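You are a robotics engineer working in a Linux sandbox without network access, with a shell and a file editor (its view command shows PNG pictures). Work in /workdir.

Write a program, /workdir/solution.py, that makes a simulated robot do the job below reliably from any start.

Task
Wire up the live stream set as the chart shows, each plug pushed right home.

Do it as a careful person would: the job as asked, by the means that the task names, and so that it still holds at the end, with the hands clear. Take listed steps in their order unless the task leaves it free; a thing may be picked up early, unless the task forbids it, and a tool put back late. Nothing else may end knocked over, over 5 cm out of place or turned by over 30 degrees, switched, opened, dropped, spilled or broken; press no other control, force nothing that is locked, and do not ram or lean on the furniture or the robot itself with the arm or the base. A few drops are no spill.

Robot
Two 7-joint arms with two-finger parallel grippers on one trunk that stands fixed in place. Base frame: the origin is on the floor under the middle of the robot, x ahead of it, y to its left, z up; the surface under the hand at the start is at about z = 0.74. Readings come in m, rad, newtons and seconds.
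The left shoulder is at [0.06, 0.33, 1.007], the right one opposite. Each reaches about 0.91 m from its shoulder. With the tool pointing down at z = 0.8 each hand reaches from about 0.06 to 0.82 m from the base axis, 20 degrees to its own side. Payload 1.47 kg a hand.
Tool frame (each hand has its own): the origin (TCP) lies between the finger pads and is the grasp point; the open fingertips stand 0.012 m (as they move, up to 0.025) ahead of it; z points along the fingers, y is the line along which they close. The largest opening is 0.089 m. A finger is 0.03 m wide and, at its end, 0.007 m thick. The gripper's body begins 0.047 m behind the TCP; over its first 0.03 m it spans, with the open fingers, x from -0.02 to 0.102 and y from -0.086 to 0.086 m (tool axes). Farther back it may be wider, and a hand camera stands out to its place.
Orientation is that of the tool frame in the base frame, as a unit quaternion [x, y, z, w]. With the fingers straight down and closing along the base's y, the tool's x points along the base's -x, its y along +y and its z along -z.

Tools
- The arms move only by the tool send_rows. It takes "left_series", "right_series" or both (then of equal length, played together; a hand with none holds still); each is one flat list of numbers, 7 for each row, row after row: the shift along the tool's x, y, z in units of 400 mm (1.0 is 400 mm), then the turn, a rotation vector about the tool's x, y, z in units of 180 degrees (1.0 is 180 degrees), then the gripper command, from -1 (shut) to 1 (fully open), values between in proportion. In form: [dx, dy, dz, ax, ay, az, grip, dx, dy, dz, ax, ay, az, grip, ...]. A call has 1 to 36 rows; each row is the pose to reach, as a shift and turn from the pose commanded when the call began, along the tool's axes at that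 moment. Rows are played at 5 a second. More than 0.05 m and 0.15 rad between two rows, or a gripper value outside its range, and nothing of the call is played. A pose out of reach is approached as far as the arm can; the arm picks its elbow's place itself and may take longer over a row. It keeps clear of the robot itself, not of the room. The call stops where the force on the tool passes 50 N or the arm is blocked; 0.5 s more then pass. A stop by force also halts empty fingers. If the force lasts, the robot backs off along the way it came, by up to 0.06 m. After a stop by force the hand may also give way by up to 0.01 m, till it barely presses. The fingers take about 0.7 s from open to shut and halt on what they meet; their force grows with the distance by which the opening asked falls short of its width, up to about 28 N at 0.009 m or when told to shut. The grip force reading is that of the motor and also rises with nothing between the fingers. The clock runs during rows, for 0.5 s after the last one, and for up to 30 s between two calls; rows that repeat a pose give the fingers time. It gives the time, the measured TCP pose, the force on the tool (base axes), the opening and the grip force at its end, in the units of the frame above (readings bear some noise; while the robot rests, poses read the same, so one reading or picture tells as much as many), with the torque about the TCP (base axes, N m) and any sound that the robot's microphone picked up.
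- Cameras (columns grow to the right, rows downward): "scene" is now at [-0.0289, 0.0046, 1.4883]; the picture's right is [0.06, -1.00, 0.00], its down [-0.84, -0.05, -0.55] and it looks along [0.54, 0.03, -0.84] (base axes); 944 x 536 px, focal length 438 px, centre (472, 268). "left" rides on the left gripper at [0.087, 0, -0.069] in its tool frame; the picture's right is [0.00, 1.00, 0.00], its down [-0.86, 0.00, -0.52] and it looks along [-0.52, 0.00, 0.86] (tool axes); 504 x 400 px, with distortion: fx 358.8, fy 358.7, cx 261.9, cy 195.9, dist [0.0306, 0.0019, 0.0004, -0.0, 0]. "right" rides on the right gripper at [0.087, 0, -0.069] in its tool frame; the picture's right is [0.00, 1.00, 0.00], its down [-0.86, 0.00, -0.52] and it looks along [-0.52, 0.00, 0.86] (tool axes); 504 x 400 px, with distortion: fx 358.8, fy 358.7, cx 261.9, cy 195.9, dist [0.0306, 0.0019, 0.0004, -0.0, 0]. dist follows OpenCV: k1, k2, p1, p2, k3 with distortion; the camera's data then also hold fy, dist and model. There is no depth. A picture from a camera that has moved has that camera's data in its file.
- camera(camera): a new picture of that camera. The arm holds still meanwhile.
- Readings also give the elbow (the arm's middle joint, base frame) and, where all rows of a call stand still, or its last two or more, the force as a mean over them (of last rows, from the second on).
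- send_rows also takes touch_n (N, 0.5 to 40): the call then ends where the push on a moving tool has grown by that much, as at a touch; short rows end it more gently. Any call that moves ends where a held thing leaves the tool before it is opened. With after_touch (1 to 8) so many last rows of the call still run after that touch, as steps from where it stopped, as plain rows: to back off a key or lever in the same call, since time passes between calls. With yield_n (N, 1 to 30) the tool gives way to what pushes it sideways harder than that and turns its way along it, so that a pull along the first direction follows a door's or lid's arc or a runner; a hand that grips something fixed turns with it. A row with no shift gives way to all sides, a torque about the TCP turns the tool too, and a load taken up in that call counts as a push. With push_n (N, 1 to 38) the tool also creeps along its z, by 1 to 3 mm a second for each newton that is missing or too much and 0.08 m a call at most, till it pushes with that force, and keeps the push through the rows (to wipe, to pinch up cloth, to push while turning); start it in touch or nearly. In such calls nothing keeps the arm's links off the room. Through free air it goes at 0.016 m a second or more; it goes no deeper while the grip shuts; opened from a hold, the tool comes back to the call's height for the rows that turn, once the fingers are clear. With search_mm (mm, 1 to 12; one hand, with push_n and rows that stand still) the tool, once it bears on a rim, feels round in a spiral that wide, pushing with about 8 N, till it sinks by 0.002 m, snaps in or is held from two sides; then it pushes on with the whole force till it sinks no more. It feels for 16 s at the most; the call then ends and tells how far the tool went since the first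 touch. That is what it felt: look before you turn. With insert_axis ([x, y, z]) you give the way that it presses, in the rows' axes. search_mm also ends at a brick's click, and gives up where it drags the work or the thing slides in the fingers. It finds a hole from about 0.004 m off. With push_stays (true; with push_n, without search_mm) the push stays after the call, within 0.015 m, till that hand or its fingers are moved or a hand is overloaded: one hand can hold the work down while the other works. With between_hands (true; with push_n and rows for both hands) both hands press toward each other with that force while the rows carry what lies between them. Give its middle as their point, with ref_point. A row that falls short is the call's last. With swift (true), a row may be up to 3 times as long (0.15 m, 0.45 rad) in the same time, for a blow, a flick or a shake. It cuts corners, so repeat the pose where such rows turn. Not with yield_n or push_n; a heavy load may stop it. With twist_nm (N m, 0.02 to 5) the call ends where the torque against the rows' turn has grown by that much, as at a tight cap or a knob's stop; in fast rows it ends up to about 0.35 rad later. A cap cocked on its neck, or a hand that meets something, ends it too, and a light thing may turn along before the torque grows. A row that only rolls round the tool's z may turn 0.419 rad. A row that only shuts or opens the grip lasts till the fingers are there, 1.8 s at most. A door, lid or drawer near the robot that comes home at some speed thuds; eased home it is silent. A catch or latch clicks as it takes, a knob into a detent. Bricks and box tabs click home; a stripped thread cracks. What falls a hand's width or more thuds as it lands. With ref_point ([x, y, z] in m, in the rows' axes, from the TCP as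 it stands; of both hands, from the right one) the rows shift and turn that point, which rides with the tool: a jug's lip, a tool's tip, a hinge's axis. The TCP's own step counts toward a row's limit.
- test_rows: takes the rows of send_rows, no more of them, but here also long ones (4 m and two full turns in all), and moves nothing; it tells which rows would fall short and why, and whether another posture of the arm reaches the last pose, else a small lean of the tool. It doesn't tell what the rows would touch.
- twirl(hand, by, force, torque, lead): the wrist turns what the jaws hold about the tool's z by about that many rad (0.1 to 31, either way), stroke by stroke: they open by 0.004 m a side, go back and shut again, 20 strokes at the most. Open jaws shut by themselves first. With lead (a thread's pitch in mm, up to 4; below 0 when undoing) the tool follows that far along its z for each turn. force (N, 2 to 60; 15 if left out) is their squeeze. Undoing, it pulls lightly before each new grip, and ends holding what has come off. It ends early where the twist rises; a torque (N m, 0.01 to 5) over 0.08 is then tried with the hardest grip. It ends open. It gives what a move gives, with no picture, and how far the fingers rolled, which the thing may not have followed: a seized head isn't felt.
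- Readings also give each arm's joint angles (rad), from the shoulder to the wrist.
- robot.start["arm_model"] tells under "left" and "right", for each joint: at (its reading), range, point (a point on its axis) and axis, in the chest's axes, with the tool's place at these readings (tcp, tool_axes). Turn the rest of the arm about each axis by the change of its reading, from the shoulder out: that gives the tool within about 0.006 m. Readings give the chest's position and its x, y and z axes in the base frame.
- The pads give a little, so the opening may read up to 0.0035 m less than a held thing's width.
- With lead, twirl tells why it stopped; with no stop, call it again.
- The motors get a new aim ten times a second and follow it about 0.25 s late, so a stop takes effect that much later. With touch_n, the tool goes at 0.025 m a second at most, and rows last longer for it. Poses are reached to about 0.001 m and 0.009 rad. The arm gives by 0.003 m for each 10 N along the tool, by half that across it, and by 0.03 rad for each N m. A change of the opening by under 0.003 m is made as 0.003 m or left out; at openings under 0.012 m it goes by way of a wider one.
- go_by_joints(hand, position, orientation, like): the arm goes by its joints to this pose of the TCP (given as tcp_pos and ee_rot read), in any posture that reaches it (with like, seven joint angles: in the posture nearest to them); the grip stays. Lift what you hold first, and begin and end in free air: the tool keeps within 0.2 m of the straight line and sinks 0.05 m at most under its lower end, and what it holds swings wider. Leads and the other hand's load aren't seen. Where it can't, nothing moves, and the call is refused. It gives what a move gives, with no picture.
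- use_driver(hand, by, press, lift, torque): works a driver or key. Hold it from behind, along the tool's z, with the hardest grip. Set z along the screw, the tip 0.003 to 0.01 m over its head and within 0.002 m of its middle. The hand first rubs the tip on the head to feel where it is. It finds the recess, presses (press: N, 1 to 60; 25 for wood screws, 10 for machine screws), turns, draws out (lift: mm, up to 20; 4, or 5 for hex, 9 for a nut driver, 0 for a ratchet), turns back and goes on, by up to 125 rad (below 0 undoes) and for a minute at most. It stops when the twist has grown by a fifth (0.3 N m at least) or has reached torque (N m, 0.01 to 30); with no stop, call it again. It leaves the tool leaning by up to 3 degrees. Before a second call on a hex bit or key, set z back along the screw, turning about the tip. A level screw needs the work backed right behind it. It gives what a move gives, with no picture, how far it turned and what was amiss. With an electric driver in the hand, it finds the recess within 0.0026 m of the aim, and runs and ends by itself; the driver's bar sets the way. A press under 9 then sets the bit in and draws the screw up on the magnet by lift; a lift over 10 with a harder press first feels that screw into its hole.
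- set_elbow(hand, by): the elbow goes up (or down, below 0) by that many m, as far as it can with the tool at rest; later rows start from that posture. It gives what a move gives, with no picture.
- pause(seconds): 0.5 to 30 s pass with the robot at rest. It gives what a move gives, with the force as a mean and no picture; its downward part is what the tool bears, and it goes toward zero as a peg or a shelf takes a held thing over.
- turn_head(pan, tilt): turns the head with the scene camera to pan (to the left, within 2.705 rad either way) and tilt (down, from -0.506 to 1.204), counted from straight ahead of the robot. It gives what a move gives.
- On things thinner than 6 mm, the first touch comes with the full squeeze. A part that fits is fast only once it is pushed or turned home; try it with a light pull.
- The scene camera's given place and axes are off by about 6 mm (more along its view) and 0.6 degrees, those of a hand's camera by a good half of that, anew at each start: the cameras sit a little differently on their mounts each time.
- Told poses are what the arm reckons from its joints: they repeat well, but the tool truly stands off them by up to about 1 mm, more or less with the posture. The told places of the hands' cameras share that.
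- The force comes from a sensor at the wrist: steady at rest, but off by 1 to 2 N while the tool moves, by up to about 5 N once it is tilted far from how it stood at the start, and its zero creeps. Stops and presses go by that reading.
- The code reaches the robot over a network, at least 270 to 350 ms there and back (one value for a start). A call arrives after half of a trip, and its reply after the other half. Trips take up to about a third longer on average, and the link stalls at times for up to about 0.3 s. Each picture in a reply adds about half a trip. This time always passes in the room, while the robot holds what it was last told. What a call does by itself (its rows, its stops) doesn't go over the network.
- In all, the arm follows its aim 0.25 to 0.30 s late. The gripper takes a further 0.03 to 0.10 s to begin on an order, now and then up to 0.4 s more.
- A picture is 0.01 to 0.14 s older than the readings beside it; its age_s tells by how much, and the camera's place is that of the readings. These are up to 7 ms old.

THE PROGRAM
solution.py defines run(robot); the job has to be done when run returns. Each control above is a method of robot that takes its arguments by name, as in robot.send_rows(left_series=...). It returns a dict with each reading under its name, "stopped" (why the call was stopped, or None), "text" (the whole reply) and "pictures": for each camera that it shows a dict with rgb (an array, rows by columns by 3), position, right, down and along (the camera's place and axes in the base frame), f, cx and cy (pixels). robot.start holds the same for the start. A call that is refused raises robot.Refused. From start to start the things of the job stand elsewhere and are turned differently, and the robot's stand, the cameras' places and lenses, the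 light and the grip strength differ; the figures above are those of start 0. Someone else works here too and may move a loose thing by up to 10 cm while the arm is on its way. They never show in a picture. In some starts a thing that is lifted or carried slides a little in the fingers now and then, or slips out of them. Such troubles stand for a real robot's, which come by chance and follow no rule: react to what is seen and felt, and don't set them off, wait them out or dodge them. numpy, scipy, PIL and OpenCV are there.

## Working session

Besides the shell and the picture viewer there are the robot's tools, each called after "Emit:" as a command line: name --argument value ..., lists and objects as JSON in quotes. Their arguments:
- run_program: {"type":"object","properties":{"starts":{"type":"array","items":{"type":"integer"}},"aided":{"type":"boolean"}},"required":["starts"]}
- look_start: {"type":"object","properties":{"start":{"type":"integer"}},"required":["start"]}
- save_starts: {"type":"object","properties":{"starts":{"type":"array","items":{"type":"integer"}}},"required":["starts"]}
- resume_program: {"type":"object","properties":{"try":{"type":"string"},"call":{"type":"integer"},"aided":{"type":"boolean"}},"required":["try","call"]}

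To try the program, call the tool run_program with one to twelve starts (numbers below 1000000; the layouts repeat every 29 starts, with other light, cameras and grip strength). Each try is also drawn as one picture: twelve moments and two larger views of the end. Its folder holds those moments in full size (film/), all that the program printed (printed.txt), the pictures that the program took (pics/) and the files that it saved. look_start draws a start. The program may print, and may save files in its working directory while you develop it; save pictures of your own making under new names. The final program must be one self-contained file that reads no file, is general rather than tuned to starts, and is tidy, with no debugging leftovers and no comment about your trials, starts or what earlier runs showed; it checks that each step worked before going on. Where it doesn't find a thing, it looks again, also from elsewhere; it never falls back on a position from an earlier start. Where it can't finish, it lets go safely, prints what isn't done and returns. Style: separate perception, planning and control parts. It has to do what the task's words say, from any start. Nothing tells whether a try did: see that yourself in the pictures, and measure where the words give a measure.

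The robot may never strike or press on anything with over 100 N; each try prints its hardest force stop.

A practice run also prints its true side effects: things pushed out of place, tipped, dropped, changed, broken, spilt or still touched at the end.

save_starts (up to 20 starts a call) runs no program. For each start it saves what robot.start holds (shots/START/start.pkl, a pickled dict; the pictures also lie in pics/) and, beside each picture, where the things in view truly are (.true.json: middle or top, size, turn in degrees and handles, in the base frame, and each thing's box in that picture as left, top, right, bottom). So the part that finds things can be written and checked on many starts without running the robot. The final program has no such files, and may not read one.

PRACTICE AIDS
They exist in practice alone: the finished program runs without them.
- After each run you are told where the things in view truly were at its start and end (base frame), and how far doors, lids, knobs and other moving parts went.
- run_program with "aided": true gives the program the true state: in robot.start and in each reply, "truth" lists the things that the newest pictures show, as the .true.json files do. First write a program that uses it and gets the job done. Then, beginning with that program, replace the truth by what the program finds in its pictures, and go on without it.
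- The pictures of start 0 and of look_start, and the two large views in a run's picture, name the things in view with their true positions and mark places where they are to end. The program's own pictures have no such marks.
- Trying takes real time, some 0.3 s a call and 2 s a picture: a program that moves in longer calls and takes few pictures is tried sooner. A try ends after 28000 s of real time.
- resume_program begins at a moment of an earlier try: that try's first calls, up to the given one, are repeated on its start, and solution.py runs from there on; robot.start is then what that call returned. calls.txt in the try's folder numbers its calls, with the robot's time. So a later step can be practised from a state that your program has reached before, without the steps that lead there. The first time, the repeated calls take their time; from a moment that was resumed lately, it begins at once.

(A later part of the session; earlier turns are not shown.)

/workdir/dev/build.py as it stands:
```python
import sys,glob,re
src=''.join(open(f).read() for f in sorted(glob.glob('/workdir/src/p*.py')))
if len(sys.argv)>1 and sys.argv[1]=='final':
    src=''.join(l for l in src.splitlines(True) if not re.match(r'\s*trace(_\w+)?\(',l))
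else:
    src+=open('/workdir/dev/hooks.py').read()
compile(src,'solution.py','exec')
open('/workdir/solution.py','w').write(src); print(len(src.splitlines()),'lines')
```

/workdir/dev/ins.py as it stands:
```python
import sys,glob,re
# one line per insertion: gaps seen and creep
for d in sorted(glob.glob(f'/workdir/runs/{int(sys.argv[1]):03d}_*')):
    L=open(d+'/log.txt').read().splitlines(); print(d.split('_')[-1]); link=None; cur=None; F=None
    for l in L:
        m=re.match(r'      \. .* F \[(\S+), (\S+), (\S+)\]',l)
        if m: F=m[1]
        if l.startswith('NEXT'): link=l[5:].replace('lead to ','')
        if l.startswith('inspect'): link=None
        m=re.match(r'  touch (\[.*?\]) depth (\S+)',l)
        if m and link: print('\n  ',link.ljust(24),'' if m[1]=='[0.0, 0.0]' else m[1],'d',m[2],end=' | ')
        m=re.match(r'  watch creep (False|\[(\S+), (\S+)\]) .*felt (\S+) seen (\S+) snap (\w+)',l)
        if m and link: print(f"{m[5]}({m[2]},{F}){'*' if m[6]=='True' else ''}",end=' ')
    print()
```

Emit:
run_program --starts '[1,5,16,13]'

```text
start 1: the program ran to its end; ended at 250 s after 117 calls; force stops 0; side effects: none; picture: runs/022_start1/film.png
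truly, at the start (base frame, m): purple lead middle [0.533, 0.426, 0.743]; purple plug middle [0.67, 0.407, 0.747], turned -121.0 degrees; purple plug middle [0.614, 0.314, 0.747], turned -121.0 degrees; red lead middle [0.495, 0.146, 0.743]; red plug middle [0.61, 0.202, 0.745], turned -88.0 degrees; red plug middle [0.613, 0.094, 0.745], turned -88.0 degrees; green lead middle [0.454, 0.107, 0.745]; green plug middle [0.575, 0.162, 0.746], turned -87.0 degrees; green plug middle [0.572, 0.049, 0.746], turned -93.0 degrees; blue lead middle [0.479, -0.006, 0.743]; blue plug middle [0.607, 0.0, 0.745], turned -107.0 degrees; blue plug middle [0.568, -0.099, 0.745], turned -113.0 degrees; yellow lead middle [0.385, -0.268, 0.741]; yellow plug middle [0.512, -0.249, 0.746], turned -106.0 degrees; yellow plug middle [0.483, -0.352, 0.746], turned -106.0 degrees; ring light middle [0.745, -0.354, 0.929], turned -94.0 degrees
truly, at the end (base frame, m): purple lead middle [0.533, 0.426, 0.743]; purple plug middle [0.67, 0.407, 0.747], turned -121.0 degrees; purple plug middle [0.614, 0.314, 0.747], turned -121.0 degrees; red lead middle [0.495, 0.146, 0.743]; red plug middle [0.61, 0.202, 0.745], turned -88.0 degrees; red plug middle [0.613, 0.094, 0.745], turned -88.0 degrees; green lead middle [0.59, -0.017, 0.761]; green plug middle [0.713, 0.111, 0.774], turned -80.0 degrees; green plug middle [0.667, -0.154, 0.774], turned -89.0 degrees; blue lead middle [0.509, -0.016, 0.748]; blue plug middle [0.658, -0.02, 0.774], turned -96.0 degrees; blue plug middle [0.567, -0.099, 0.745], turned -108.0 degrees; yellow lead middle [0.385, -0.268, 0.741]; yellow plug middle [0.512, -0.249, 0.746], turned -106.0 degrees; yellow plug middle [0.483, -0.352, 0.746], turned -106.0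 degrees
{Link(lead='blue', device='charger', label='PHONE'): 0.0, Link(lead='green', device='mixer', label='LIVE'): 0.0, Link(lead='green', device='phone dock', label='AUDIO'): 0.0} {Link(lead='green', device='mixer', label='LIVE'), Link(lead='green', device='phone dock', label='AUDIO'), Link(lead='blue', device='charger', label='PHONE')}

start 5: the program ran to its end; ended at 460 s after 207 calls; force stops 0; side effects: none; picture: runs/022_start5/film.png
truly, at the start (base frame, m): purple lead middle [0.505, 0.294, 0.743]; purple plug middle [0.627, 0.357, 0.747], turned -85.0 degrees; purple plug middle [0.638, 0.249, 0.747], turned -86.0 degrees; red lead middle [0.488, 0.242, 0.743]; red plug middle [0.607, 0.291, 0.745], turned -92.0 degrees; red plug middle [0.6, 0.183, 0.745], turned -93.0 degrees; green lead middle [0.491, 0.055, 0.743]; green plug middle [0.621, 0.037, 0.746], turned -122.0 degrees; green plug middle [0.563, -0.054, 0.746], turned -122.0 degrees; blue lead middle [0.496, -0.205, 0.743]; blue plug middle [0.609, -0.145, 0.745], turned -87.0 degrees; blue plug middle [0.615, -0.253, 0.745], turned -87.0 degrees; yellow lead middle [0.384, -0.161, 0.74]; yellow plug middle [0.516, -0.136, 0.746], turned -102.0 degrees; yellow plug middle [0.478, -0.244, 0.747], turned -103.0 degrees; phone dock middle [0.75, -0.19, 0.844], turned -90.0 degrees
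truly, at the end (base frame, m): purple lead middle [0.505, 0.294, 0.743]; purple plug middle [0.627, 0.357, 0.747], turned -85.0 degrees; purple plug middle [0.638, 0.249, 0.747], turned -86.0 degrees; red lead middle [0.488, 0.242, 0.743]; red plug middle [0.607, 0.291, 0.745], turned -92.0 degrees; red plug middle [0.6, 0.183, 0.745], turned -93.0 degrees; green lead middle [0.595, -0.025, 0.756]; green plug middle [0.71, 0.112, 0.774], turned -79.0 degrees; green plug middle [0.676, -0.165, 0.774], turned -89.0 degrees; blue lead middle [0.565, -0.077, 0.754]; blue plug middle [0.7, -0.008, 0.774], turned -106.0 degrees; blue plug middle [0.62, -0.235, 0.745], turned -140.0 degrees; yellow lead middle [0.437, -0.139, 0.743]; yellow plug middle [0.533, -0.09, 0.747], turned -92.0 degrees; yellow plug middle [0.568, -0.139, 0.747], turned -71.0 degrees
{Link(lead='blue', device='charger', label='PHONE'): 0.0, Link(lead='green', device='mixer', label='LIVE'): 0.0, Link(lead='green', device='phone dock', label='AUDIO'): 0.0} {Link(lead='blue', device='charger', label='PHONE'), Link(lead='green', device='phone dock', label='AUDIO'), Link(lead='green', device='mixer', label='LIVE')}

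start 16: the program ran to its end; ended at 318 s after 138 calls; force stops 0; side effects: none; picture: runs/022_start16/film.png
truly, at the start (base frame, m): purple lead middle [0.479, 0.357, 0.744]; purple plug middle [0.617, 0.361, 0.747], turned -112.0 degrees; purple plug middle [0.578, 0.261, 0.747], turned -110.0 degrees; red lead middle [0.467, 0.245, 0.743]; red plug middle [0.568, 0.323, 0.745], turned -81.0 degrees; red plug middle [0.593, 0.208, 0.745], turned -82.0 degrees; green lead middle [0.455, 0.057, 0.743]; green plug middle [0.55, 0.147, 0.746], turned -71.0 degrees; green plug middle [0.585, 0.044, 0.746], turned -71.0 degrees; blue lead middle [0.516, -0.106, 0.743]; blue plug middle [0.603, -0.012, 0.745], turned -68.0 degrees; blue plug middle [0.644, -0.112, 0.745], turned -69.0 degrees; yellow lead middle [0.419, -0.152, 0.743]; yellow plug middle [0.49, -0.044, 0.746], turned -59.0 degrees; yellow plug middle [0.546, -0.138, 0.747], turned -58.0 degrees
truly, at the end (base frame, m): purple lead middle [0.479, 0.357, 0.744]; purple plug middle [0.617, 0.361, 0.747], turned -112.0 degrees; purple plug middle [0.578, 0.261, 0.747], turned -110.0 degrees; red lead middle [0.467, 0.245, 0.743]; red plug middle [0.568, 0.323, 0.745], turned -81.0 degrees; red plug middle [0.593, 0.208, 0.745], turned -82.0 degrees; green lead middle [0.606, 0.074, 0.756]; green plug middle [0.686, 0.225, 0.774], turned -84.0 degrees; green plug middle [0.714, -0.058, 0.774], turned -82.0 degrees; blue lead middle [0.552, 0.005, 0.756]; blue plug middle [0.674, 0.085, 0.774], turned -90.0 degrees; blue plug middle [0.647, -0.112, 0.745], turned -108.0 degrees; yellow lead middle [0.439, -0.126, 0.744]; yellow plug middle [0.489, -0.04, 0.747],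 turned -61.0 degrees; yellow plug middle [0.547, -0.047, 0.747], turned -36.0 degrees
{Link(lead='blue', device='charger', label='PHONE'): 0.0, Link(lead='green', device='mixer', label='LIVE'): 0.0, Link(lead='green', device='phone dock', label='AUDIO'): 0.0} {Link(lead='blue', device='charger', label='PHONE'), Link(lead='green', device='mixer', label='LIVE'), Link(lead='green', device='phone dock', label='AUDIO')}

start 13: the program ran to its end; ended at 229 s after 108 calls; force stops 0; side effects: none; picture: runs/022_start13/film.png
truly, at the start (base frame, m): purple lead middle [0.483, 0.246, 0.744]; purple plug middle [0.618, 0.272, 0.747], turned -102.0 degrees; purple plug middle [0.596, 0.167, 0.747], turned -102.0 degrees; red lead middle [0.504, 0.192, 0.743]; red plug middle [0.63, 0.212, 0.745], turned -106.0 degrees; red plug middle [0.6, 0.108, 0.745], turned -106.0 degrees; green lead middle [0.485, 0.035, 0.743]; green plug middle [0.613, 0.061, 0.746], turned -103.0 degrees; green plug middle [0.589, -0.044, 0.746], turned -103.0 degrees; blue lead middle [0.476, -0.175, 0.743]; blue plug middle [0.592, -0.121, 0.745], turned -90.0 degrees; blue plug middle [0.593, -0.229, 0.745], turned -90.0 degrees; yellow lead middle [0.48, -0.235, 0.743]; yellow plug middle [0.591, -0.171, 0.746], turned -85.0 degrees; yellow plug middle [0.601, -0.278, 0.746], turned -85.0 degrees; ring light middle [0.741, -0.355, 0.929], turned -98.0 degrees
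truly, at the end (base frame, m): purple lead middle [0.483, 0.246, 0.744]; purple plug middle [0.618, 0.272, 0.747], turned -102.0 degrees; purple plug middle [0.596, 0.167, 0.747], turned -102.0 degrees; red lead middle [0.504, 0.192, 0.743]; red plug middle [0.63, 0.212, 0.745], turned -106.0 degrees; red plug middle [0.6, 0.108, 0.745], turned -106.0 degrees; green lead middle [0.599, -0.009, 0.756]; green plug middle [0.704, 0.127, 0.774], turned -87.0 degrees; green plug middle [0.689, -0.15, 0.774], turned -92.0 degrees; blue lead middle [0.526, -0.076, 0.752]; blue plug middle [0.654, -0.009, 0.774], turned -96.0 degrees; blue plug middle [0.598, -0.219, 0.746], turned -135.0 degrees; yellow lead middle [0.48, -0.235, 0.743]; yellow plug middle [0.591, -0.171, 0.747], turned -85.0 degrees; yellow plug middle [0.601, -0.278, 0.746], turned -85.0 degrees
{Link(lead='blue', device='charger', label='PHONE'): 0.0, Link(lead='green', device='mixer', label='LIVE'): 0.0, Link(lead='green', device='phone dock', label='AUDIO'): 0.0} {Link(lead='green', device='phone dock', label='AUDIO'), Link(lead='green', device='mixer', label='LIVE'), Link(lead='blue', device='charger', label='PHONE')}
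```

```bash
cd /workdir; python3 dev/ins.py 022; python3 dev/holds.py 022; grep -h -E 'SETBACK|swung|steady touch' runs/022_start*/log.txt | cut -c1-200
```

```text
start1

   blue charger PHONE        d 0.5 | 
   blue charger PHONE       [0.0, 1.5] d 1.5 | 
   blue charger PHONE       [0.0, -1.5] d 1.5 | 2.9(0.5,-2.8) -0.3(0.6,-6.6) -2.0(0.2,-4.8)* 
   green mixer LIVE          d 7.8 | 1.9(0.8,-5.0) -0.9(0.9,-4.2)* 
   green phone dock AUDIO    d 9.5 | 0.9(0.1,-8.0) -0.3(0.5,-4.9)* 
start13

   blue charger PHONE        d 1.5 | 2.6(0.1,-3.6) 0.5(-0.0,-8.6) -1.3(0.4,-4.8)* 
   green mixer LIVE          d 7.3 | 3.4(0.8,-8.7) 0.7(0.7,-8.4) -1.6(0.7,-6.6)* 
   green phone dock AUDIO    d 9.4 | -0.8(0.3,-6.5)* 
start16

   blue charger PHONE        d 4.0 | 2.0(0.1,-7.9) 0.7(-0.0,-8.4) -0.3(0.2,-4.5) -1.6(0.4,-5.1)* 
   green mixer LIVE          d 7.3 | 1.9(-0.4,-9.6) 1.0(-0.4,-6.4) -0.7(-0.1,-5.1)* 
   green phone dock AUDIO    d 6.1 | 3.5(0.1,-9.3) 2.3(0.4,-8.2) 2.5(1.4,-9.4) 0.5(1.5,-14.4) -0.8(1.7,-13.7)* 
start5

   blue charger PHONE        d 1.8 | 4.6(0.5,-4.5) 3.7(0.6,-6.3) 2.8(0.5,-5.7) 2.1(0.8,-6.8) 2.1(0.6,-7.3) 0.9(0.6,-11.4) -1.6(0.9,-11.7)* 
   green mixer LIVE          d 6.3 | 3.6(0.3,-7.6) -1.2(0.4,-2.9)* 
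   green phone dock AUDIO    d 8.3 | 3.6(0.2,-10.7) 3.1(0.5,-8.6) 0.0(0.1,-10.2)* 
16 green phone dock AUDIO left roll 0.45 spot [39.9, 45.6] z [-0.16  0.93  0.34] cam [ 0.14 -0.32  0.94] room 23.6
       (-2 -1 7) (-4 2 13) (-4 1 17) (0 0 20) (-3 1 24) (0 -1 24) (0 -1 25) [-0.3 -0.1 -0.4]
5 blue charger PHONE left roll 0.0 spot [39.0, 66.1] z [-0.15  0.87  0.47] cam [ 0.17 -0.45  0.88] room 24.6
       (-3 2 8) (-1 1 13) (0 1 18) (-3 2 22) (1 0 23) (1 -1 23) (0 1 26) [-0.5  0.4 -0.4]
5 green phone dock AUDIO left roll 0.45 spot [39.8, 46.5] z [-0.16  0.93  0.34] cam [ 0.14 -0.32  0.94] room 23.4
       (1 0 5) (-3 2 12) (2 -2 15) (-4 3 21) (4 -2 20) (-2 2 24) [-0.2 -0.3 -1.3]
      swung right [302.1, -502.6, 978.9] [0.3, -0.5, 0.5] [-0.049 -0.702 -0.469  2.545 -0.312  1.253 -2.332]
      swung left [574.1, 243.0, 900.8] [-0.0, 1.2, 0.8] [-0.138  0.25   0.328  1.939 -0.098  0.967 -2.117]
  steady touch [1.2, 0.5, 1.9]
      swung left [589.4, 307.0, 900.0] [0.2, -0.6, 0.0] [-0.243  0.279  0.312  1.899 -0.106  0.981 -2.238]
  steady touch [0.4, 1.1, -0.4]
SETBACK ['green lead to phone dock AUDIO'] the plug had to be laid out first
SETBACK ['green lead to phone dock AUDIO'] the plug had to be laid out first
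      swung left [590.2, 132.7, 899.9] [0.5, 1.1, -0.1] [ 0.112  0.394  0.283  1.737 -0.126  1.031 -1.918]
  steady touch [0.2, -0.1, 2.2]
      swung right [298.2, -499.6, 981.5] [-0.2, -0.1, 0.2] [-0.054 -0.721 -0.459  2.55  -0.312  1.271 -2.323]
```

```bash
cd /workdir; python3 dev/build.py; rm -rf src_run023; cp -r src src_run023
```

```text
2006 lines
```

Emit:
run_program --starts '[33,59,45,63,32,50,53,54,57,43]'

```text
start 33: the program ran to its end; ended at 885 s after 426 calls; force stops 0; side effects: none; picture: runs/023_start33/film.png
truly, at the start (base frame, m): purple lead middle [0.328, 0.192, 0.743]; purple plug middle [0.454, 0.248, 0.747], turned -89.0 degrees; purple plug middle [0.456, 0.14, 0.747], turned -89.0 degrees; red lead middle [0.415, -0.085, 0.744]; red plug middle [0.472, 0.016, 0.745], turned -64.0 degrees; red plug middle [0.559, -0.073, 0.745], turned -65.0 degrees; green lead middle [0.35, -0.103, 0.743]; green plug middle [0.473, -0.057, 0.746], turned -92.0 degrees; green plug middle [0.465, -0.165, 0.746], turned -94.0 degrees; blue lead middle [0.414, -0.246, 0.743]; blue plug middle [0.534, -0.201, 0.745], turned -95.0 degrees; blue plug middle [0.526, -0.309, 0.745], turned -95.0 degrees; yellow lead middle [0.377, -0.369, 0.743]; yellow plug middle [0.506, -0.372, 0.746], turned -116.0 degrees; yellow plug middle [0.459, -0.469, 0.746], turned -116.0 degrees; phone dock middle [0.633, -0.286, 0.844], turned -93.0 degrees
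truly, at the end (base frame, m): purple lead middle [0.499, 0.191, 0.757]; purple plug middle [0.62, 0.262, 0.774], turned -61.0 degrees; purple plug middle [0.622, 0.159, 0.774], turned -98.0 degrees; red lead middle [0.488, 0.021, 0.759]; red plug middle [0.601, 0.072, 0.773], turned -98.0 degrees; red plug middle [0.596, -0.069, 0.774], turned -91.0 degrees; green lead middle [0.489, -0.104, 0.756]; green plug middle [0.598, 0.029, 0.773], turned -99.0 degrees; green plug middle [0.563, -0.258, 0.774], turned -92.0 degrees; blue lead middle [0.47, -0.2, 0.754]; blue plug middle [0.598, -0.116, 0.774], turned -88.0 degrees; blue plug middle [0.557, -0.305, 0.774], turned -94.0 degrees; yellow lead middle [0.496, -0.301, 0.762]; yellow plug middle [0.601, -0.162, 0.774], turned -87.0 degrees; yellow plug middle [0.578, -0.448, 0.774], turned -92.0 degrees; ring light middle [0.658, -0.45, 0.929], turned -91.0 degrees

start 59: the program ran to its end; ended at 686 s after 329 calls; force stops 0; side effects: none; picture: runs/023_start59/film.png
truly, at the start (base frame, m): purple lead middle [0.533, 0.426, 0.743]; purple plug middle [0.67, 0.407, 0.747], turned -121.0 degrees; purple plug middle [0.614, 0.314, 0.747], turned -121.0 degrees; red lead middle [0.495, 0.146, 0.743]; red plug middle [0.61, 0.202, 0.745], turned -88.0 degrees; red plug middle [0.613, 0.094, 0.745], turned -88.0 degrees; green lead middle [0.454, 0.107, 0.745]; green plug middle [0.575, 0.162, 0.746], turned -87.0 degrees; green plug middle [0.572, 0.049, 0.746], turned -93.0 degrees; blue lead middle [0.479, -0.006, 0.743]; blue plug middle [0.607, 0.0, 0.745], turned -107.0 degrees; blue plug middle [0.568, -0.099, 0.745], turned -113.0 degrees; yellow lead middle [0.385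, -0.268, 0.741]; yellow plug middle [0.512, -0.249, 0.746], turned -106.0 degrees; yellow plug middle [0.483, -0.352, 0.746], turned -106.0 degrees; phone dock middle [0.739, -0.179, 0.844], turned -90.0 degrees
truly, at the end (base frame, m): purple lead middle [0.59, 0.296, 0.756]; purple plug middle [0.729, 0.355, 0.774], turned -86.0 degrees; purple plug middle [0.7, 0.242, 0.774], turned -79.0 degrees; red lead middle [0.573, 0.098, 0.756]; red plug middle [0.708, 0.154, 0.774], turned -80.0 degrees; red plug middle [0.663, 0.026, 0.773], turned -96.0 degrees; green lead middle [0.593, -0.018, 0.764]; green plug middle [0.72, 0.111, 0.774], turned -79.0 degrees; green plug middle [0.668, -0.154, 0.774], turned -91.0 degrees; blue lead middle [0.55, -0.11, 0.754]; blue plug middle [0.657, -0.021, 0.774], turned -92.0 degrees; blue plug middle [0.663, -0.201, 0.773], turned -93.0 degrees; yellow lead middle [0.566, -0.204, 0.758]; yellow plug middle [0.654, -0.066, 0.774], turned -94.0 degrees; yellow plug middle [0.665, -0.348, 0.774], turned -95.0 degrees

start 45: the program ran to its end; ended at 866 s after 416 calls; force stops 0; side effects: none; picture: runs/023_start45/film.png
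truly, at the start (base frame, m): purple lead middle [0.479, 0.357, 0.744]; purple plug middle [0.617, 0.361, 0.747], turned -112.0 degrees; purple plug middle [0.578, 0.261, 0.747], turned -110.0 degrees; red lead middle [0.467, 0.245, 0.743]; red plug middle [0.568, 0.323, 0.745], turned -81.0 degrees; red plug middle [0.593, 0.208, 0.745], turned -82.0 degrees; green lead middle [0.455, 0.057, 0.743]; green plug middle [0.55, 0.147, 0.746], turned -71.0 degrees; green plug middle [0.585, 0.044, 0.746], turned -71.0 degrees; blue lead middle [0.516, -0.106, 0.743]; blue plug middle [0.603, -0.012, 0.745], turned -68.0 degrees; blue plug middle [0.644, -0.112, 0.745], turned -69.0 degrees; yellow lead middle [0.419, -0.152, 0.743]; yellow plug middle [0.49, -0.044, 0.746], turned -59.0 degrees; yellow plug middle [0.546, -0.138, 0.747], turned -58.0 degrees; ring light middle [0.75, -0.249, 0.929], turned -90.0 degrees
truly, at the end (base frame, m): purple lead middle [0.63, 0.437, 0.79]; purple plug middle [0.666, 0.469, 0.774], turned -92.0 degrees; purple plug middle [0.679, 0.359, 0.774], turned -86.0 degrees; red lead middle [0.563, 0.208, 0.758]; red plug middle [0.678, 0.271, 0.773], turned -86.0 degrees; red plug middle [0.674, 0.132, 0.774], turned -93.0 degrees; green lead middle [0.607, 0.076, 0.762]; green plug middle [0.685, 0.227, 0.774], turned -86.0 degrees; green plug middle [0.715, -0.057, 0.774], turned -85.0 degrees; blue lead middle [0.588, -0.026, 0.754]; blue plug middle [0.674, 0.084, 0.773], turned -88.0 degrees; blue plug middle [0.717, -0.105, 0.773], turned -85.0 degrees; yellow lead middle [0.58, -0.104, 0.756]; yellow plug middle [0.675, 0.039, 0.774], turned -89.0 degrees; yellow plug middle [0.67, -0.245, 0.774], turned -92.0 degrees

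start 63: the program ran to its end; ended at 1059 s after 511 calls; force stops 1, the hardest at 50 N; side effects: none; picture: runs/023_start63/film.png
truly, at the start (base frame, m): purple lead middle [0.505, 0.294, 0.743]; purple plug middle [0.627, 0.357, 0.747], turned -85.0 degrees; purple plug middle [0.638, 0.249, 0.747], turned -86.0 degrees; red lead middle [0.488, 0.242, 0.743]; red plug middle [0.607, 0.291, 0.745], turned -92.0 degrees; red plug middle [0.6, 0.183, 0.745], turned -93.0 degrees; green lead middle [0.491, 0.055, 0.743]; green plug middle [0.621, 0.037, 0.746], turned -122.0 degrees; green plug middle [0.563, -0.054, 0.746], turned -122.0 degrees; blue lead middle [0.496, -0.205, 0.743]; blue plug middle [0.609, -0.145, 0.745], turned -87.0 degrees; blue plug middle [0.615, -0.253, 0.745], turned -87.0 degrees; yellow lead middle [0.384, -0.161, 0.74]; yellow plug middle [0.516, -0.136, 0.746], turned -102.0 degrees; yellow plug middle [0.478, -0.244, 0.747], turned -103.0 degrees; mixer middle [0.768, 0.19, 0.779], turned -80.0 degrees
truly, at the end (base frame, m): purple lead middle [0.583, 0.286, 0.756]; purple plug middle [0.715, 0.356, 0.774], turned -78.0 degrees; purple plug middle [0.698, 0.243, 0.774], turned -78.0 degrees; red lead middle [0.6, 0.101, 0.756]; red plug middle [0.708, 0.157, 0.773], turned -84.0 degrees; red plug middle [0.72, 0.033, 0.773], turned -105.0 degrees; green lead middle [0.607, -0.011, 0.758]; green plug middle [0.721, 0.113, 0.774], turned -78.0 degrees; green plug middle [0.681, -0.164, 0.774], turned -91.0 degrees; blue lead middle [0.587, -0.096, 0.755]; blue plug middle [0.707, -0.011, 0.774], turned -105.0 degrees; blue plug middle [0.677, -0.211, 0.774], turned -92.0 degrees; yellow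 lead middle [0.598, -0.189, 0.762]; yellow plug middle [0.696, -0.054, 0.774], turned -107.0 degrees; yellow plug middle [0.675, -0.344, 0.774], turned -91.0 degrees

start 32: the program ran to its end; ended at 1189 s after 573 calls; force stops 0; side effects: none; picture: runs/023_start32/film.png
truly, at the start (base frame, m): purple lead middle [0.381, 0.274, 0.743]; purple plug middle [0.511, 0.32, 0.747], turned -94.0 degrees; purple plug middle [0.504, 0.212, 0.747], turned -94.0 degrees; red lead middle [0.399, 0.124, 0.743]; red plug middle [0.507, 0.169, 0.745], turned -105.0 degrees; red plug middle [0.519, 0.054, 0.745], turned -95.0 degrees; green lead middle [0.402, 0.107, 0.744]; green plug middle [0.538, 0.097, 0.746], turned -116.0 degrees; green plug middle [0.478, 0.007, 0.746], turned -117.0 degrees; blue lead middle [0.403, -0.09, 0.743]; blue plug middle [0.52, -0.036, 0.745], turned -91.0 degrees; blue plug middle [0.519, -0.144, 0.745], turned -91.0 degrees; yellow lead middle [0.323, -0.295, 0.743]; yellow plug middle [0.452, -0.303, 0.746], turned -118.0 degrees; yellow plug middle [0.401, -0.398, 0.746], turned -118.0 degrees; ring light middle [0.651, -0.41, 0.929], turned -95.0 degrees
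truly, at the end (base frame, m): purple lead middle [0.476, 0.273, 0.756]; purple plug middle [0.612, 0.313, 0.774], turned -103.0 degrees; purple plug middle [0.585, 0.193, 0.774], turned -94.0 degrees; red lead middle [0.496, -0.007, 0.764]; red plug middle [0.571, 0.103, 0.774], turned -85.0 degrees; red plug middle [0.563, -0.009, 0.754], turned -8.0 degrees; green lead middle [0.526, -0.082, 0.76]; green plug middle [0.572, 0.061, 0.774], turned -93.0 degrees; green plug middle [0.664, -0.209, 0.774], turned -87.0 degrees; blue lead middle [0.529, -0.185, 0.749]; blue plug middle [0.613, -0.08, 0.765], turned -75.0 degrees; blue plug middle [0.662, -0.255, 0.773], turned -92.0 degrees; yellow lead middle [0.505, -0.21, 0.755]; yellow plug middle [0.619, -0.119, 0.774], turned -91.0 degrees; yellow plug middle [0.598, -0.344, 0.774], turned -122.0 degrees; ring light middle [0.667, -0.386, 0.929], turned -122.0 degrees
Not done: red lead to charger SOUND

start 50: the program ran to its end; ended at 742 s after 341 calls; force stops 0; side effects: none; picture: runs/023_start50/film.png
truly, at the start (base frame, m): purple lead middle [0.428, 0.257, 0.743]; purple plug middle [0.55, 0.321, 0.747], turned -86.0 degrees; purple plug middle [0.559, 0.213, 0.747], turned -85.0 degrees; red lead middle [0.431, 0.226, 0.744]; red plug middle [0.558, 0.27, 0.745], turned -96.0 degrees; red plug middle [0.534, 0.16, 0.745], turned -88.0 degrees; green lead middle [0.52, -0.052, 0.743]; green plug middle [0.617, 0.036, 0.746], turned -72.0 degrees; green plug middle [0.65, -0.067, 0.746], turned -72.0 degrees; blue lead middle [0.401, -0.129, 0.743]; blue plug middle [0.483, -0.048, 0.745], turned -61.0 degrees; blue plug middle [0.536, -0.142, 0.745], turned -61.0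 degrees; yellow lead middle [0.34, -0.232, 0.741]; yellow plug middle [0.461, -0.189, 0.746], turned -95.0 degrees; yellow plug middle [0.452, -0.295, 0.746], turned -95.0 degrees; mixer middle [0.704, 0.237, 0.779], turned -90.0 degrees
truly, at the end (base frame, m): purple lead middle [0.529, 0.348, 0.756]; purple plug middle [0.669, 0.396, 0.774], turned -80.0 degrees; purple plug middle [0.638, 0.302, 0.774], turned -90.0 degrees; red lead middle [0.54, 0.138, 0.756]; red plug middle [0.63, 0.215, 0.774], turned -91.0 degrees; red plug middle [0.675, 0.082, 0.773], turned -91.0 degrees; green lead middle [0.572, 0.023, 0.756]; green plug middle [0.634, 0.17, 0.774], turned -89.0 degrees; green plug middle [0.7, -0.1, 0.774], turned -85.0 degrees; blue lead middle [0.581, -0.051, 0.756]; blue plug middle [0.677, 0.034, 0.774], turned -87.0 degrees; blue plug middle [0.701, -0.148, 0.774], turned -86.0 degrees; yellow lead middle [0.561, -0.145, 0.756]; yellow plug middle [0.68, -0.012, 0.774], turned -87.0 degrees; yellow plug middle [0.625, -0.295, 0.774], turned -90.0 degrees

start 53: the program ran to its end; ended at 1068 s after 489 calls; force stops 0; side effects: none; picture: runs/023_start53/film.png
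truly, at the start (base frame, m): purple lead middle [0.455, 0.455, 0.743]; purple plug middle [0.593, 0.455, 0.747], turned -113.0 degrees; purple plug middle [0.551, 0.356, 0.747], turned -113.0 degrees; red lead middle [0.437, 0.159, 0.743]; red plug middle [0.523, 0.254, 0.745], turned -67.0 degrees; red plug middle [0.565, 0.154, 0.745], turned -67.0 degrees; green lead middle [0.488, 0.029, 0.743]; green plug middle [0.595, 0.105, 0.746], turned -79.0 degrees; green plug middle [0.615, -0.001, 0.746], turned -79.0 degrees; blue lead middle [0.457, -0.152, 0.743]; blue plug middle [0.574, -0.1, 0.745], turned -91.0 degrees; blue plug middle [0.573, -0.208, 0.745], turned -91.0 degrees; yellow lead middle [0.328, -0.141, 0.74]; yellow plug middle [0.445, -0.087, 0.746], turned -90.0 degrees; yellow plug middle [0.445, -0.195, 0.746], turned -90.0 degrees; mixer middle [0.7, 0.226, 0.779], turned -91.0 degrees
truly, at the end (base frame, m): purple lead middle [0.519, 0.344, 0.756]; purple plug middle [0.654, 0.4, 0.774], turned -81.0 degrees; purple plug middle [0.634, 0.293, 0.774], turned -91.0 degrees; red lead middle [0.532, 0.105, 0.756]; red plug middle [0.624, 0.203, 0.773], turned -86.0 degrees; red plug middle [0.658, 0.044, 0.774], turned -75.0 degrees; green lead middle [0.538, 0.02, 0.755]; green plug middle [0.629, 0.161, 0.774], turned -90.0 degrees; green plug middle [0.639, -0.115, 0.774], turned -85.0 degrees; blue lead middle [0.544, -0.086, 0.756]; blue plug middle [0.671, -0.001, 0.774], turned -74.0 degrees; blue plug middle [0.639, -0.163, 0.774], turned -85.0 degrees; yellow lead middle [0.559, -0.181, 0.76]; yellow plug middle [0.684, -0.046, 0.774], turned -72.0 degrees; yellow plug middle [0.623, -0.295, 0.774], turned -94.0 degrees

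start 54: the program ran to its end; ended at 784 s after 362 calls; force stops 0; side effects: none; picture: runs/023_start54/film.png
truly, at the start (base frame, m): purple lead middle [0.391, 0.295, 0.743]; purple plug middle [0.521, 0.343, 0.747], turned -93.0 degrees; purple plug middle [0.515, 0.235, 0.747], turned -93.0 degrees; red lead middle [0.439, 0.085, 0.743]; red plug middle [0.562, 0.122, 0.745], turned -98.0 degrees; red plug middle [0.546, 0.015, 0.745], turned -98.0 degrees; green lead middle [0.386, -0.045, 0.743]; green plug middle [0.473, 0.053, 0.746], turned -65.0 degrees; green plug middle [0.517, -0.046, 0.746], turned -66.0 degrees; blue lead middle [0.452, -0.198, 0.743]; blue plug middle [0.57, -0.149, 0.745], turned -93.0 degrees; blue plug middle [0.565, -0.257, 0.745], turned -93.0 degrees; yellow lead middle [0.332, -0.285, 0.741]; yellow plug middle [0.449, -0.231, 0.747], turned -89.0 degrees; yellow plug middle [0.45, -0.338, 0.746], turned -90.0 degrees; microphone middle [0.696, 0.372, 0.863], turned -62.0 degrees
truly, at the end (base frame, m): purple lead middle [0.525, 0.272, 0.757]; purple plug middle [0.64, 0.342, 0.774], turned -62.0 degrees; purple plug middle [0.652, 0.252, 0.774], turned -97.0 degrees; red lead middle [0.513, 0.108, 0.755]; red plug middle [0.632, 0.165, 0.773], turned -96.0 degrees; red plug middle [0.618, 0.024, 0.774], turned -96.0 degrees; green lead middle [0.536, -0.018, 0.763]; green plug middle [0.631, 0.122, 0.774], turned -97.0 degrees; green plug middle [0.628, -0.16, 0.774], turned -88.0 degrees; blue lead middle [0.511, -0.121, 0.755]; blue plug middle [0.613, -0.023, 0.773], turned -93.0 degrees; blue plug middle [0.626, -0.208, 0.773], turned -88.0 degrees; yellow lead middle [0.523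, -0.206, 0.76]; yellow plug middle [0.611, -0.068, 0.774], turned -96.0 degrees; yellow plug middle [0.625, -0.345, 0.774], turned -90.0 degrees

start 57: the program ran to its end; ended at 1055 s after 501 calls; force stops 1, the hardest at 50 N; side effects: none; picture: runs/023_start57/film.png
truly, at the start (base frame, m): purple lead middle [0.518, 0.357, 0.743]; purple plug middle [0.655, 0.377, 0.747], turned -104.0 degrees; purple plug middle [0.628, 0.273, 0.747], turned -104.0 degrees; red lead middle [0.497, 0.08, 0.744]; red plug middle [0.601, 0.152, 0.745], turned -77.0 degrees; red plug middle [0.622, 0.047, 0.745], turned -81.0 degrees; green lead middle [0.447, -0.016, 0.743]; green plug middle [0.57, -0.019, 0.746], turned -119.0 degrees; green plug middle [0.539, -0.117, 0.746], turned -117.0 degrees; blue lead middle [0.509, -0.252, 0.742]; blue plug middle [0.583, -0.207, 0.745], turned -56.0 degrees; blue plug middle [0.644, -0.296, 0.745], turned -56.0 degrees; yellow lead middle [0.368, -0.342, 0.739]; yellow plug middle [0.481, -0.279, 0.746], turned -86.0 degrees; yellow plug middle [0.489, -0.386, 0.746], turned -86.0 degrees; mixer middle [0.744, 0.134, 0.779], turned -97.0 degrees
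truly, at the end (base frame, m): purple lead middle [0.587, 0.256, 0.757]; purple plug middle [0.733, 0.296, 0.774], turned -70.0 degrees; purple plug middle [0.686, 0.207, 0.774], turned -97.0 degrees; red lead middle [0.57, 0.044, 0.756]; red plug middle [0.667, 0.12, 0.773], turned -95.0 degrees; red plug middle [0.697, -0.02, 0.774], turned -87.0 degrees; green lead middle [0.632, -0.069, 0.762]; green plug middle [0.666, 0.076, 0.774], turned -96.0 degrees; green plug middle [0.78, -0.187, 0.774], turned -92.0 degrees; blue lead middle [0.637, -0.131, 0.756]; blue plug middle [0.7, -0.067, 0.774], turned -84.0 degrees; blue plug middle [0.774, -0.234, 0.773], turned -95.0 degrees; yellow lead middle [0.592, -0.22, 0.754]; yellow plug middle [0.705, -0.112, 0.774], turned -85.0 degrees; yellow plug middle [0.684, -0.353, 0.774], turned -109.0 degrees

start 43: the program ran to its end; ended at 775 s after 387 calls; force stops 0; side effects: none; picture: runs/023_start43/film.png
truly, at the start (base frame, m): purple lead middle [0.443, 0.246, 0.744]; purple plug middle [0.576, 0.306, 0.747], turned -87.0 degrees; purple plug middle [0.563, 0.2, 0.748], turned -82.0 degrees; red lead middle [0.461, 0.139, 0.743]; red plug middle [0.587, 0.15, 0.745], turned -109.0 degrees; red plug middle [0.552, 0.048, 0.745], turned -113.0 degrees; green lead middle [0.468, -0.045, 0.744]; green plug middle [0.605, -0.006, 0.746], turned -97.0 degrees; green plug middle [0.559, -0.148, 0.746], turned -116.0 degrees; blue lead middle [0.549, -0.155, 0.743]; blue plug middle [0.659, -0.096, 0.745], turned -94.0 degrees; blue plug middle [0.669, -0.207, 0.745], turned -88.0 degrees; yellow lead middle [0.461, -0.398, 0.743]; yellow plug middle [0.562, -0.318, 0.746],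 turned -77.0 degrees; yellow plug middle [0.587, -0.423, 0.746], turned -77.0 degrees; mixer middle [0.755, 0.133, 0.779], turned -91.0 degrees
truly, at the end (base frame, m): purple lead middle [0.599, 0.242, 0.756]; purple plug middle [0.749, 0.303, 0.774], turned -92.0 degrees; purple plug middle [0.691, 0.199, 0.774], turned -89.0 degrees; red lead middle [0.596, 0.09, 0.761]; red plug middle [0.684, 0.111, 0.774], turned -91.0 degrees; red plug middle [0.697, -0.023, 0.774], turned -90.0 degrees; green lead middle [0.603, -0.073, 0.761]; green plug middle [0.688, 0.067, 0.774], turned -89.0 degrees; green plug middle [0.717, -0.205, 0.774], turned -92.0 degrees; blue lead middle [0.595, -0.169, 0.755]; blue plug middle [0.698, -0.07, 0.773], turned -86.0 degrees; blue plug middle [0.712, -0.253, 0.774], turned -92.0 degrees; yellow lead middle [0.599, -0.255, 0.757]; yellow plug middle [0.701, -0.116, 0.774], turned -87.0 degrees; yellow plug middle [0.683, -0.401, 0.774], turned -92.0 degrees
```

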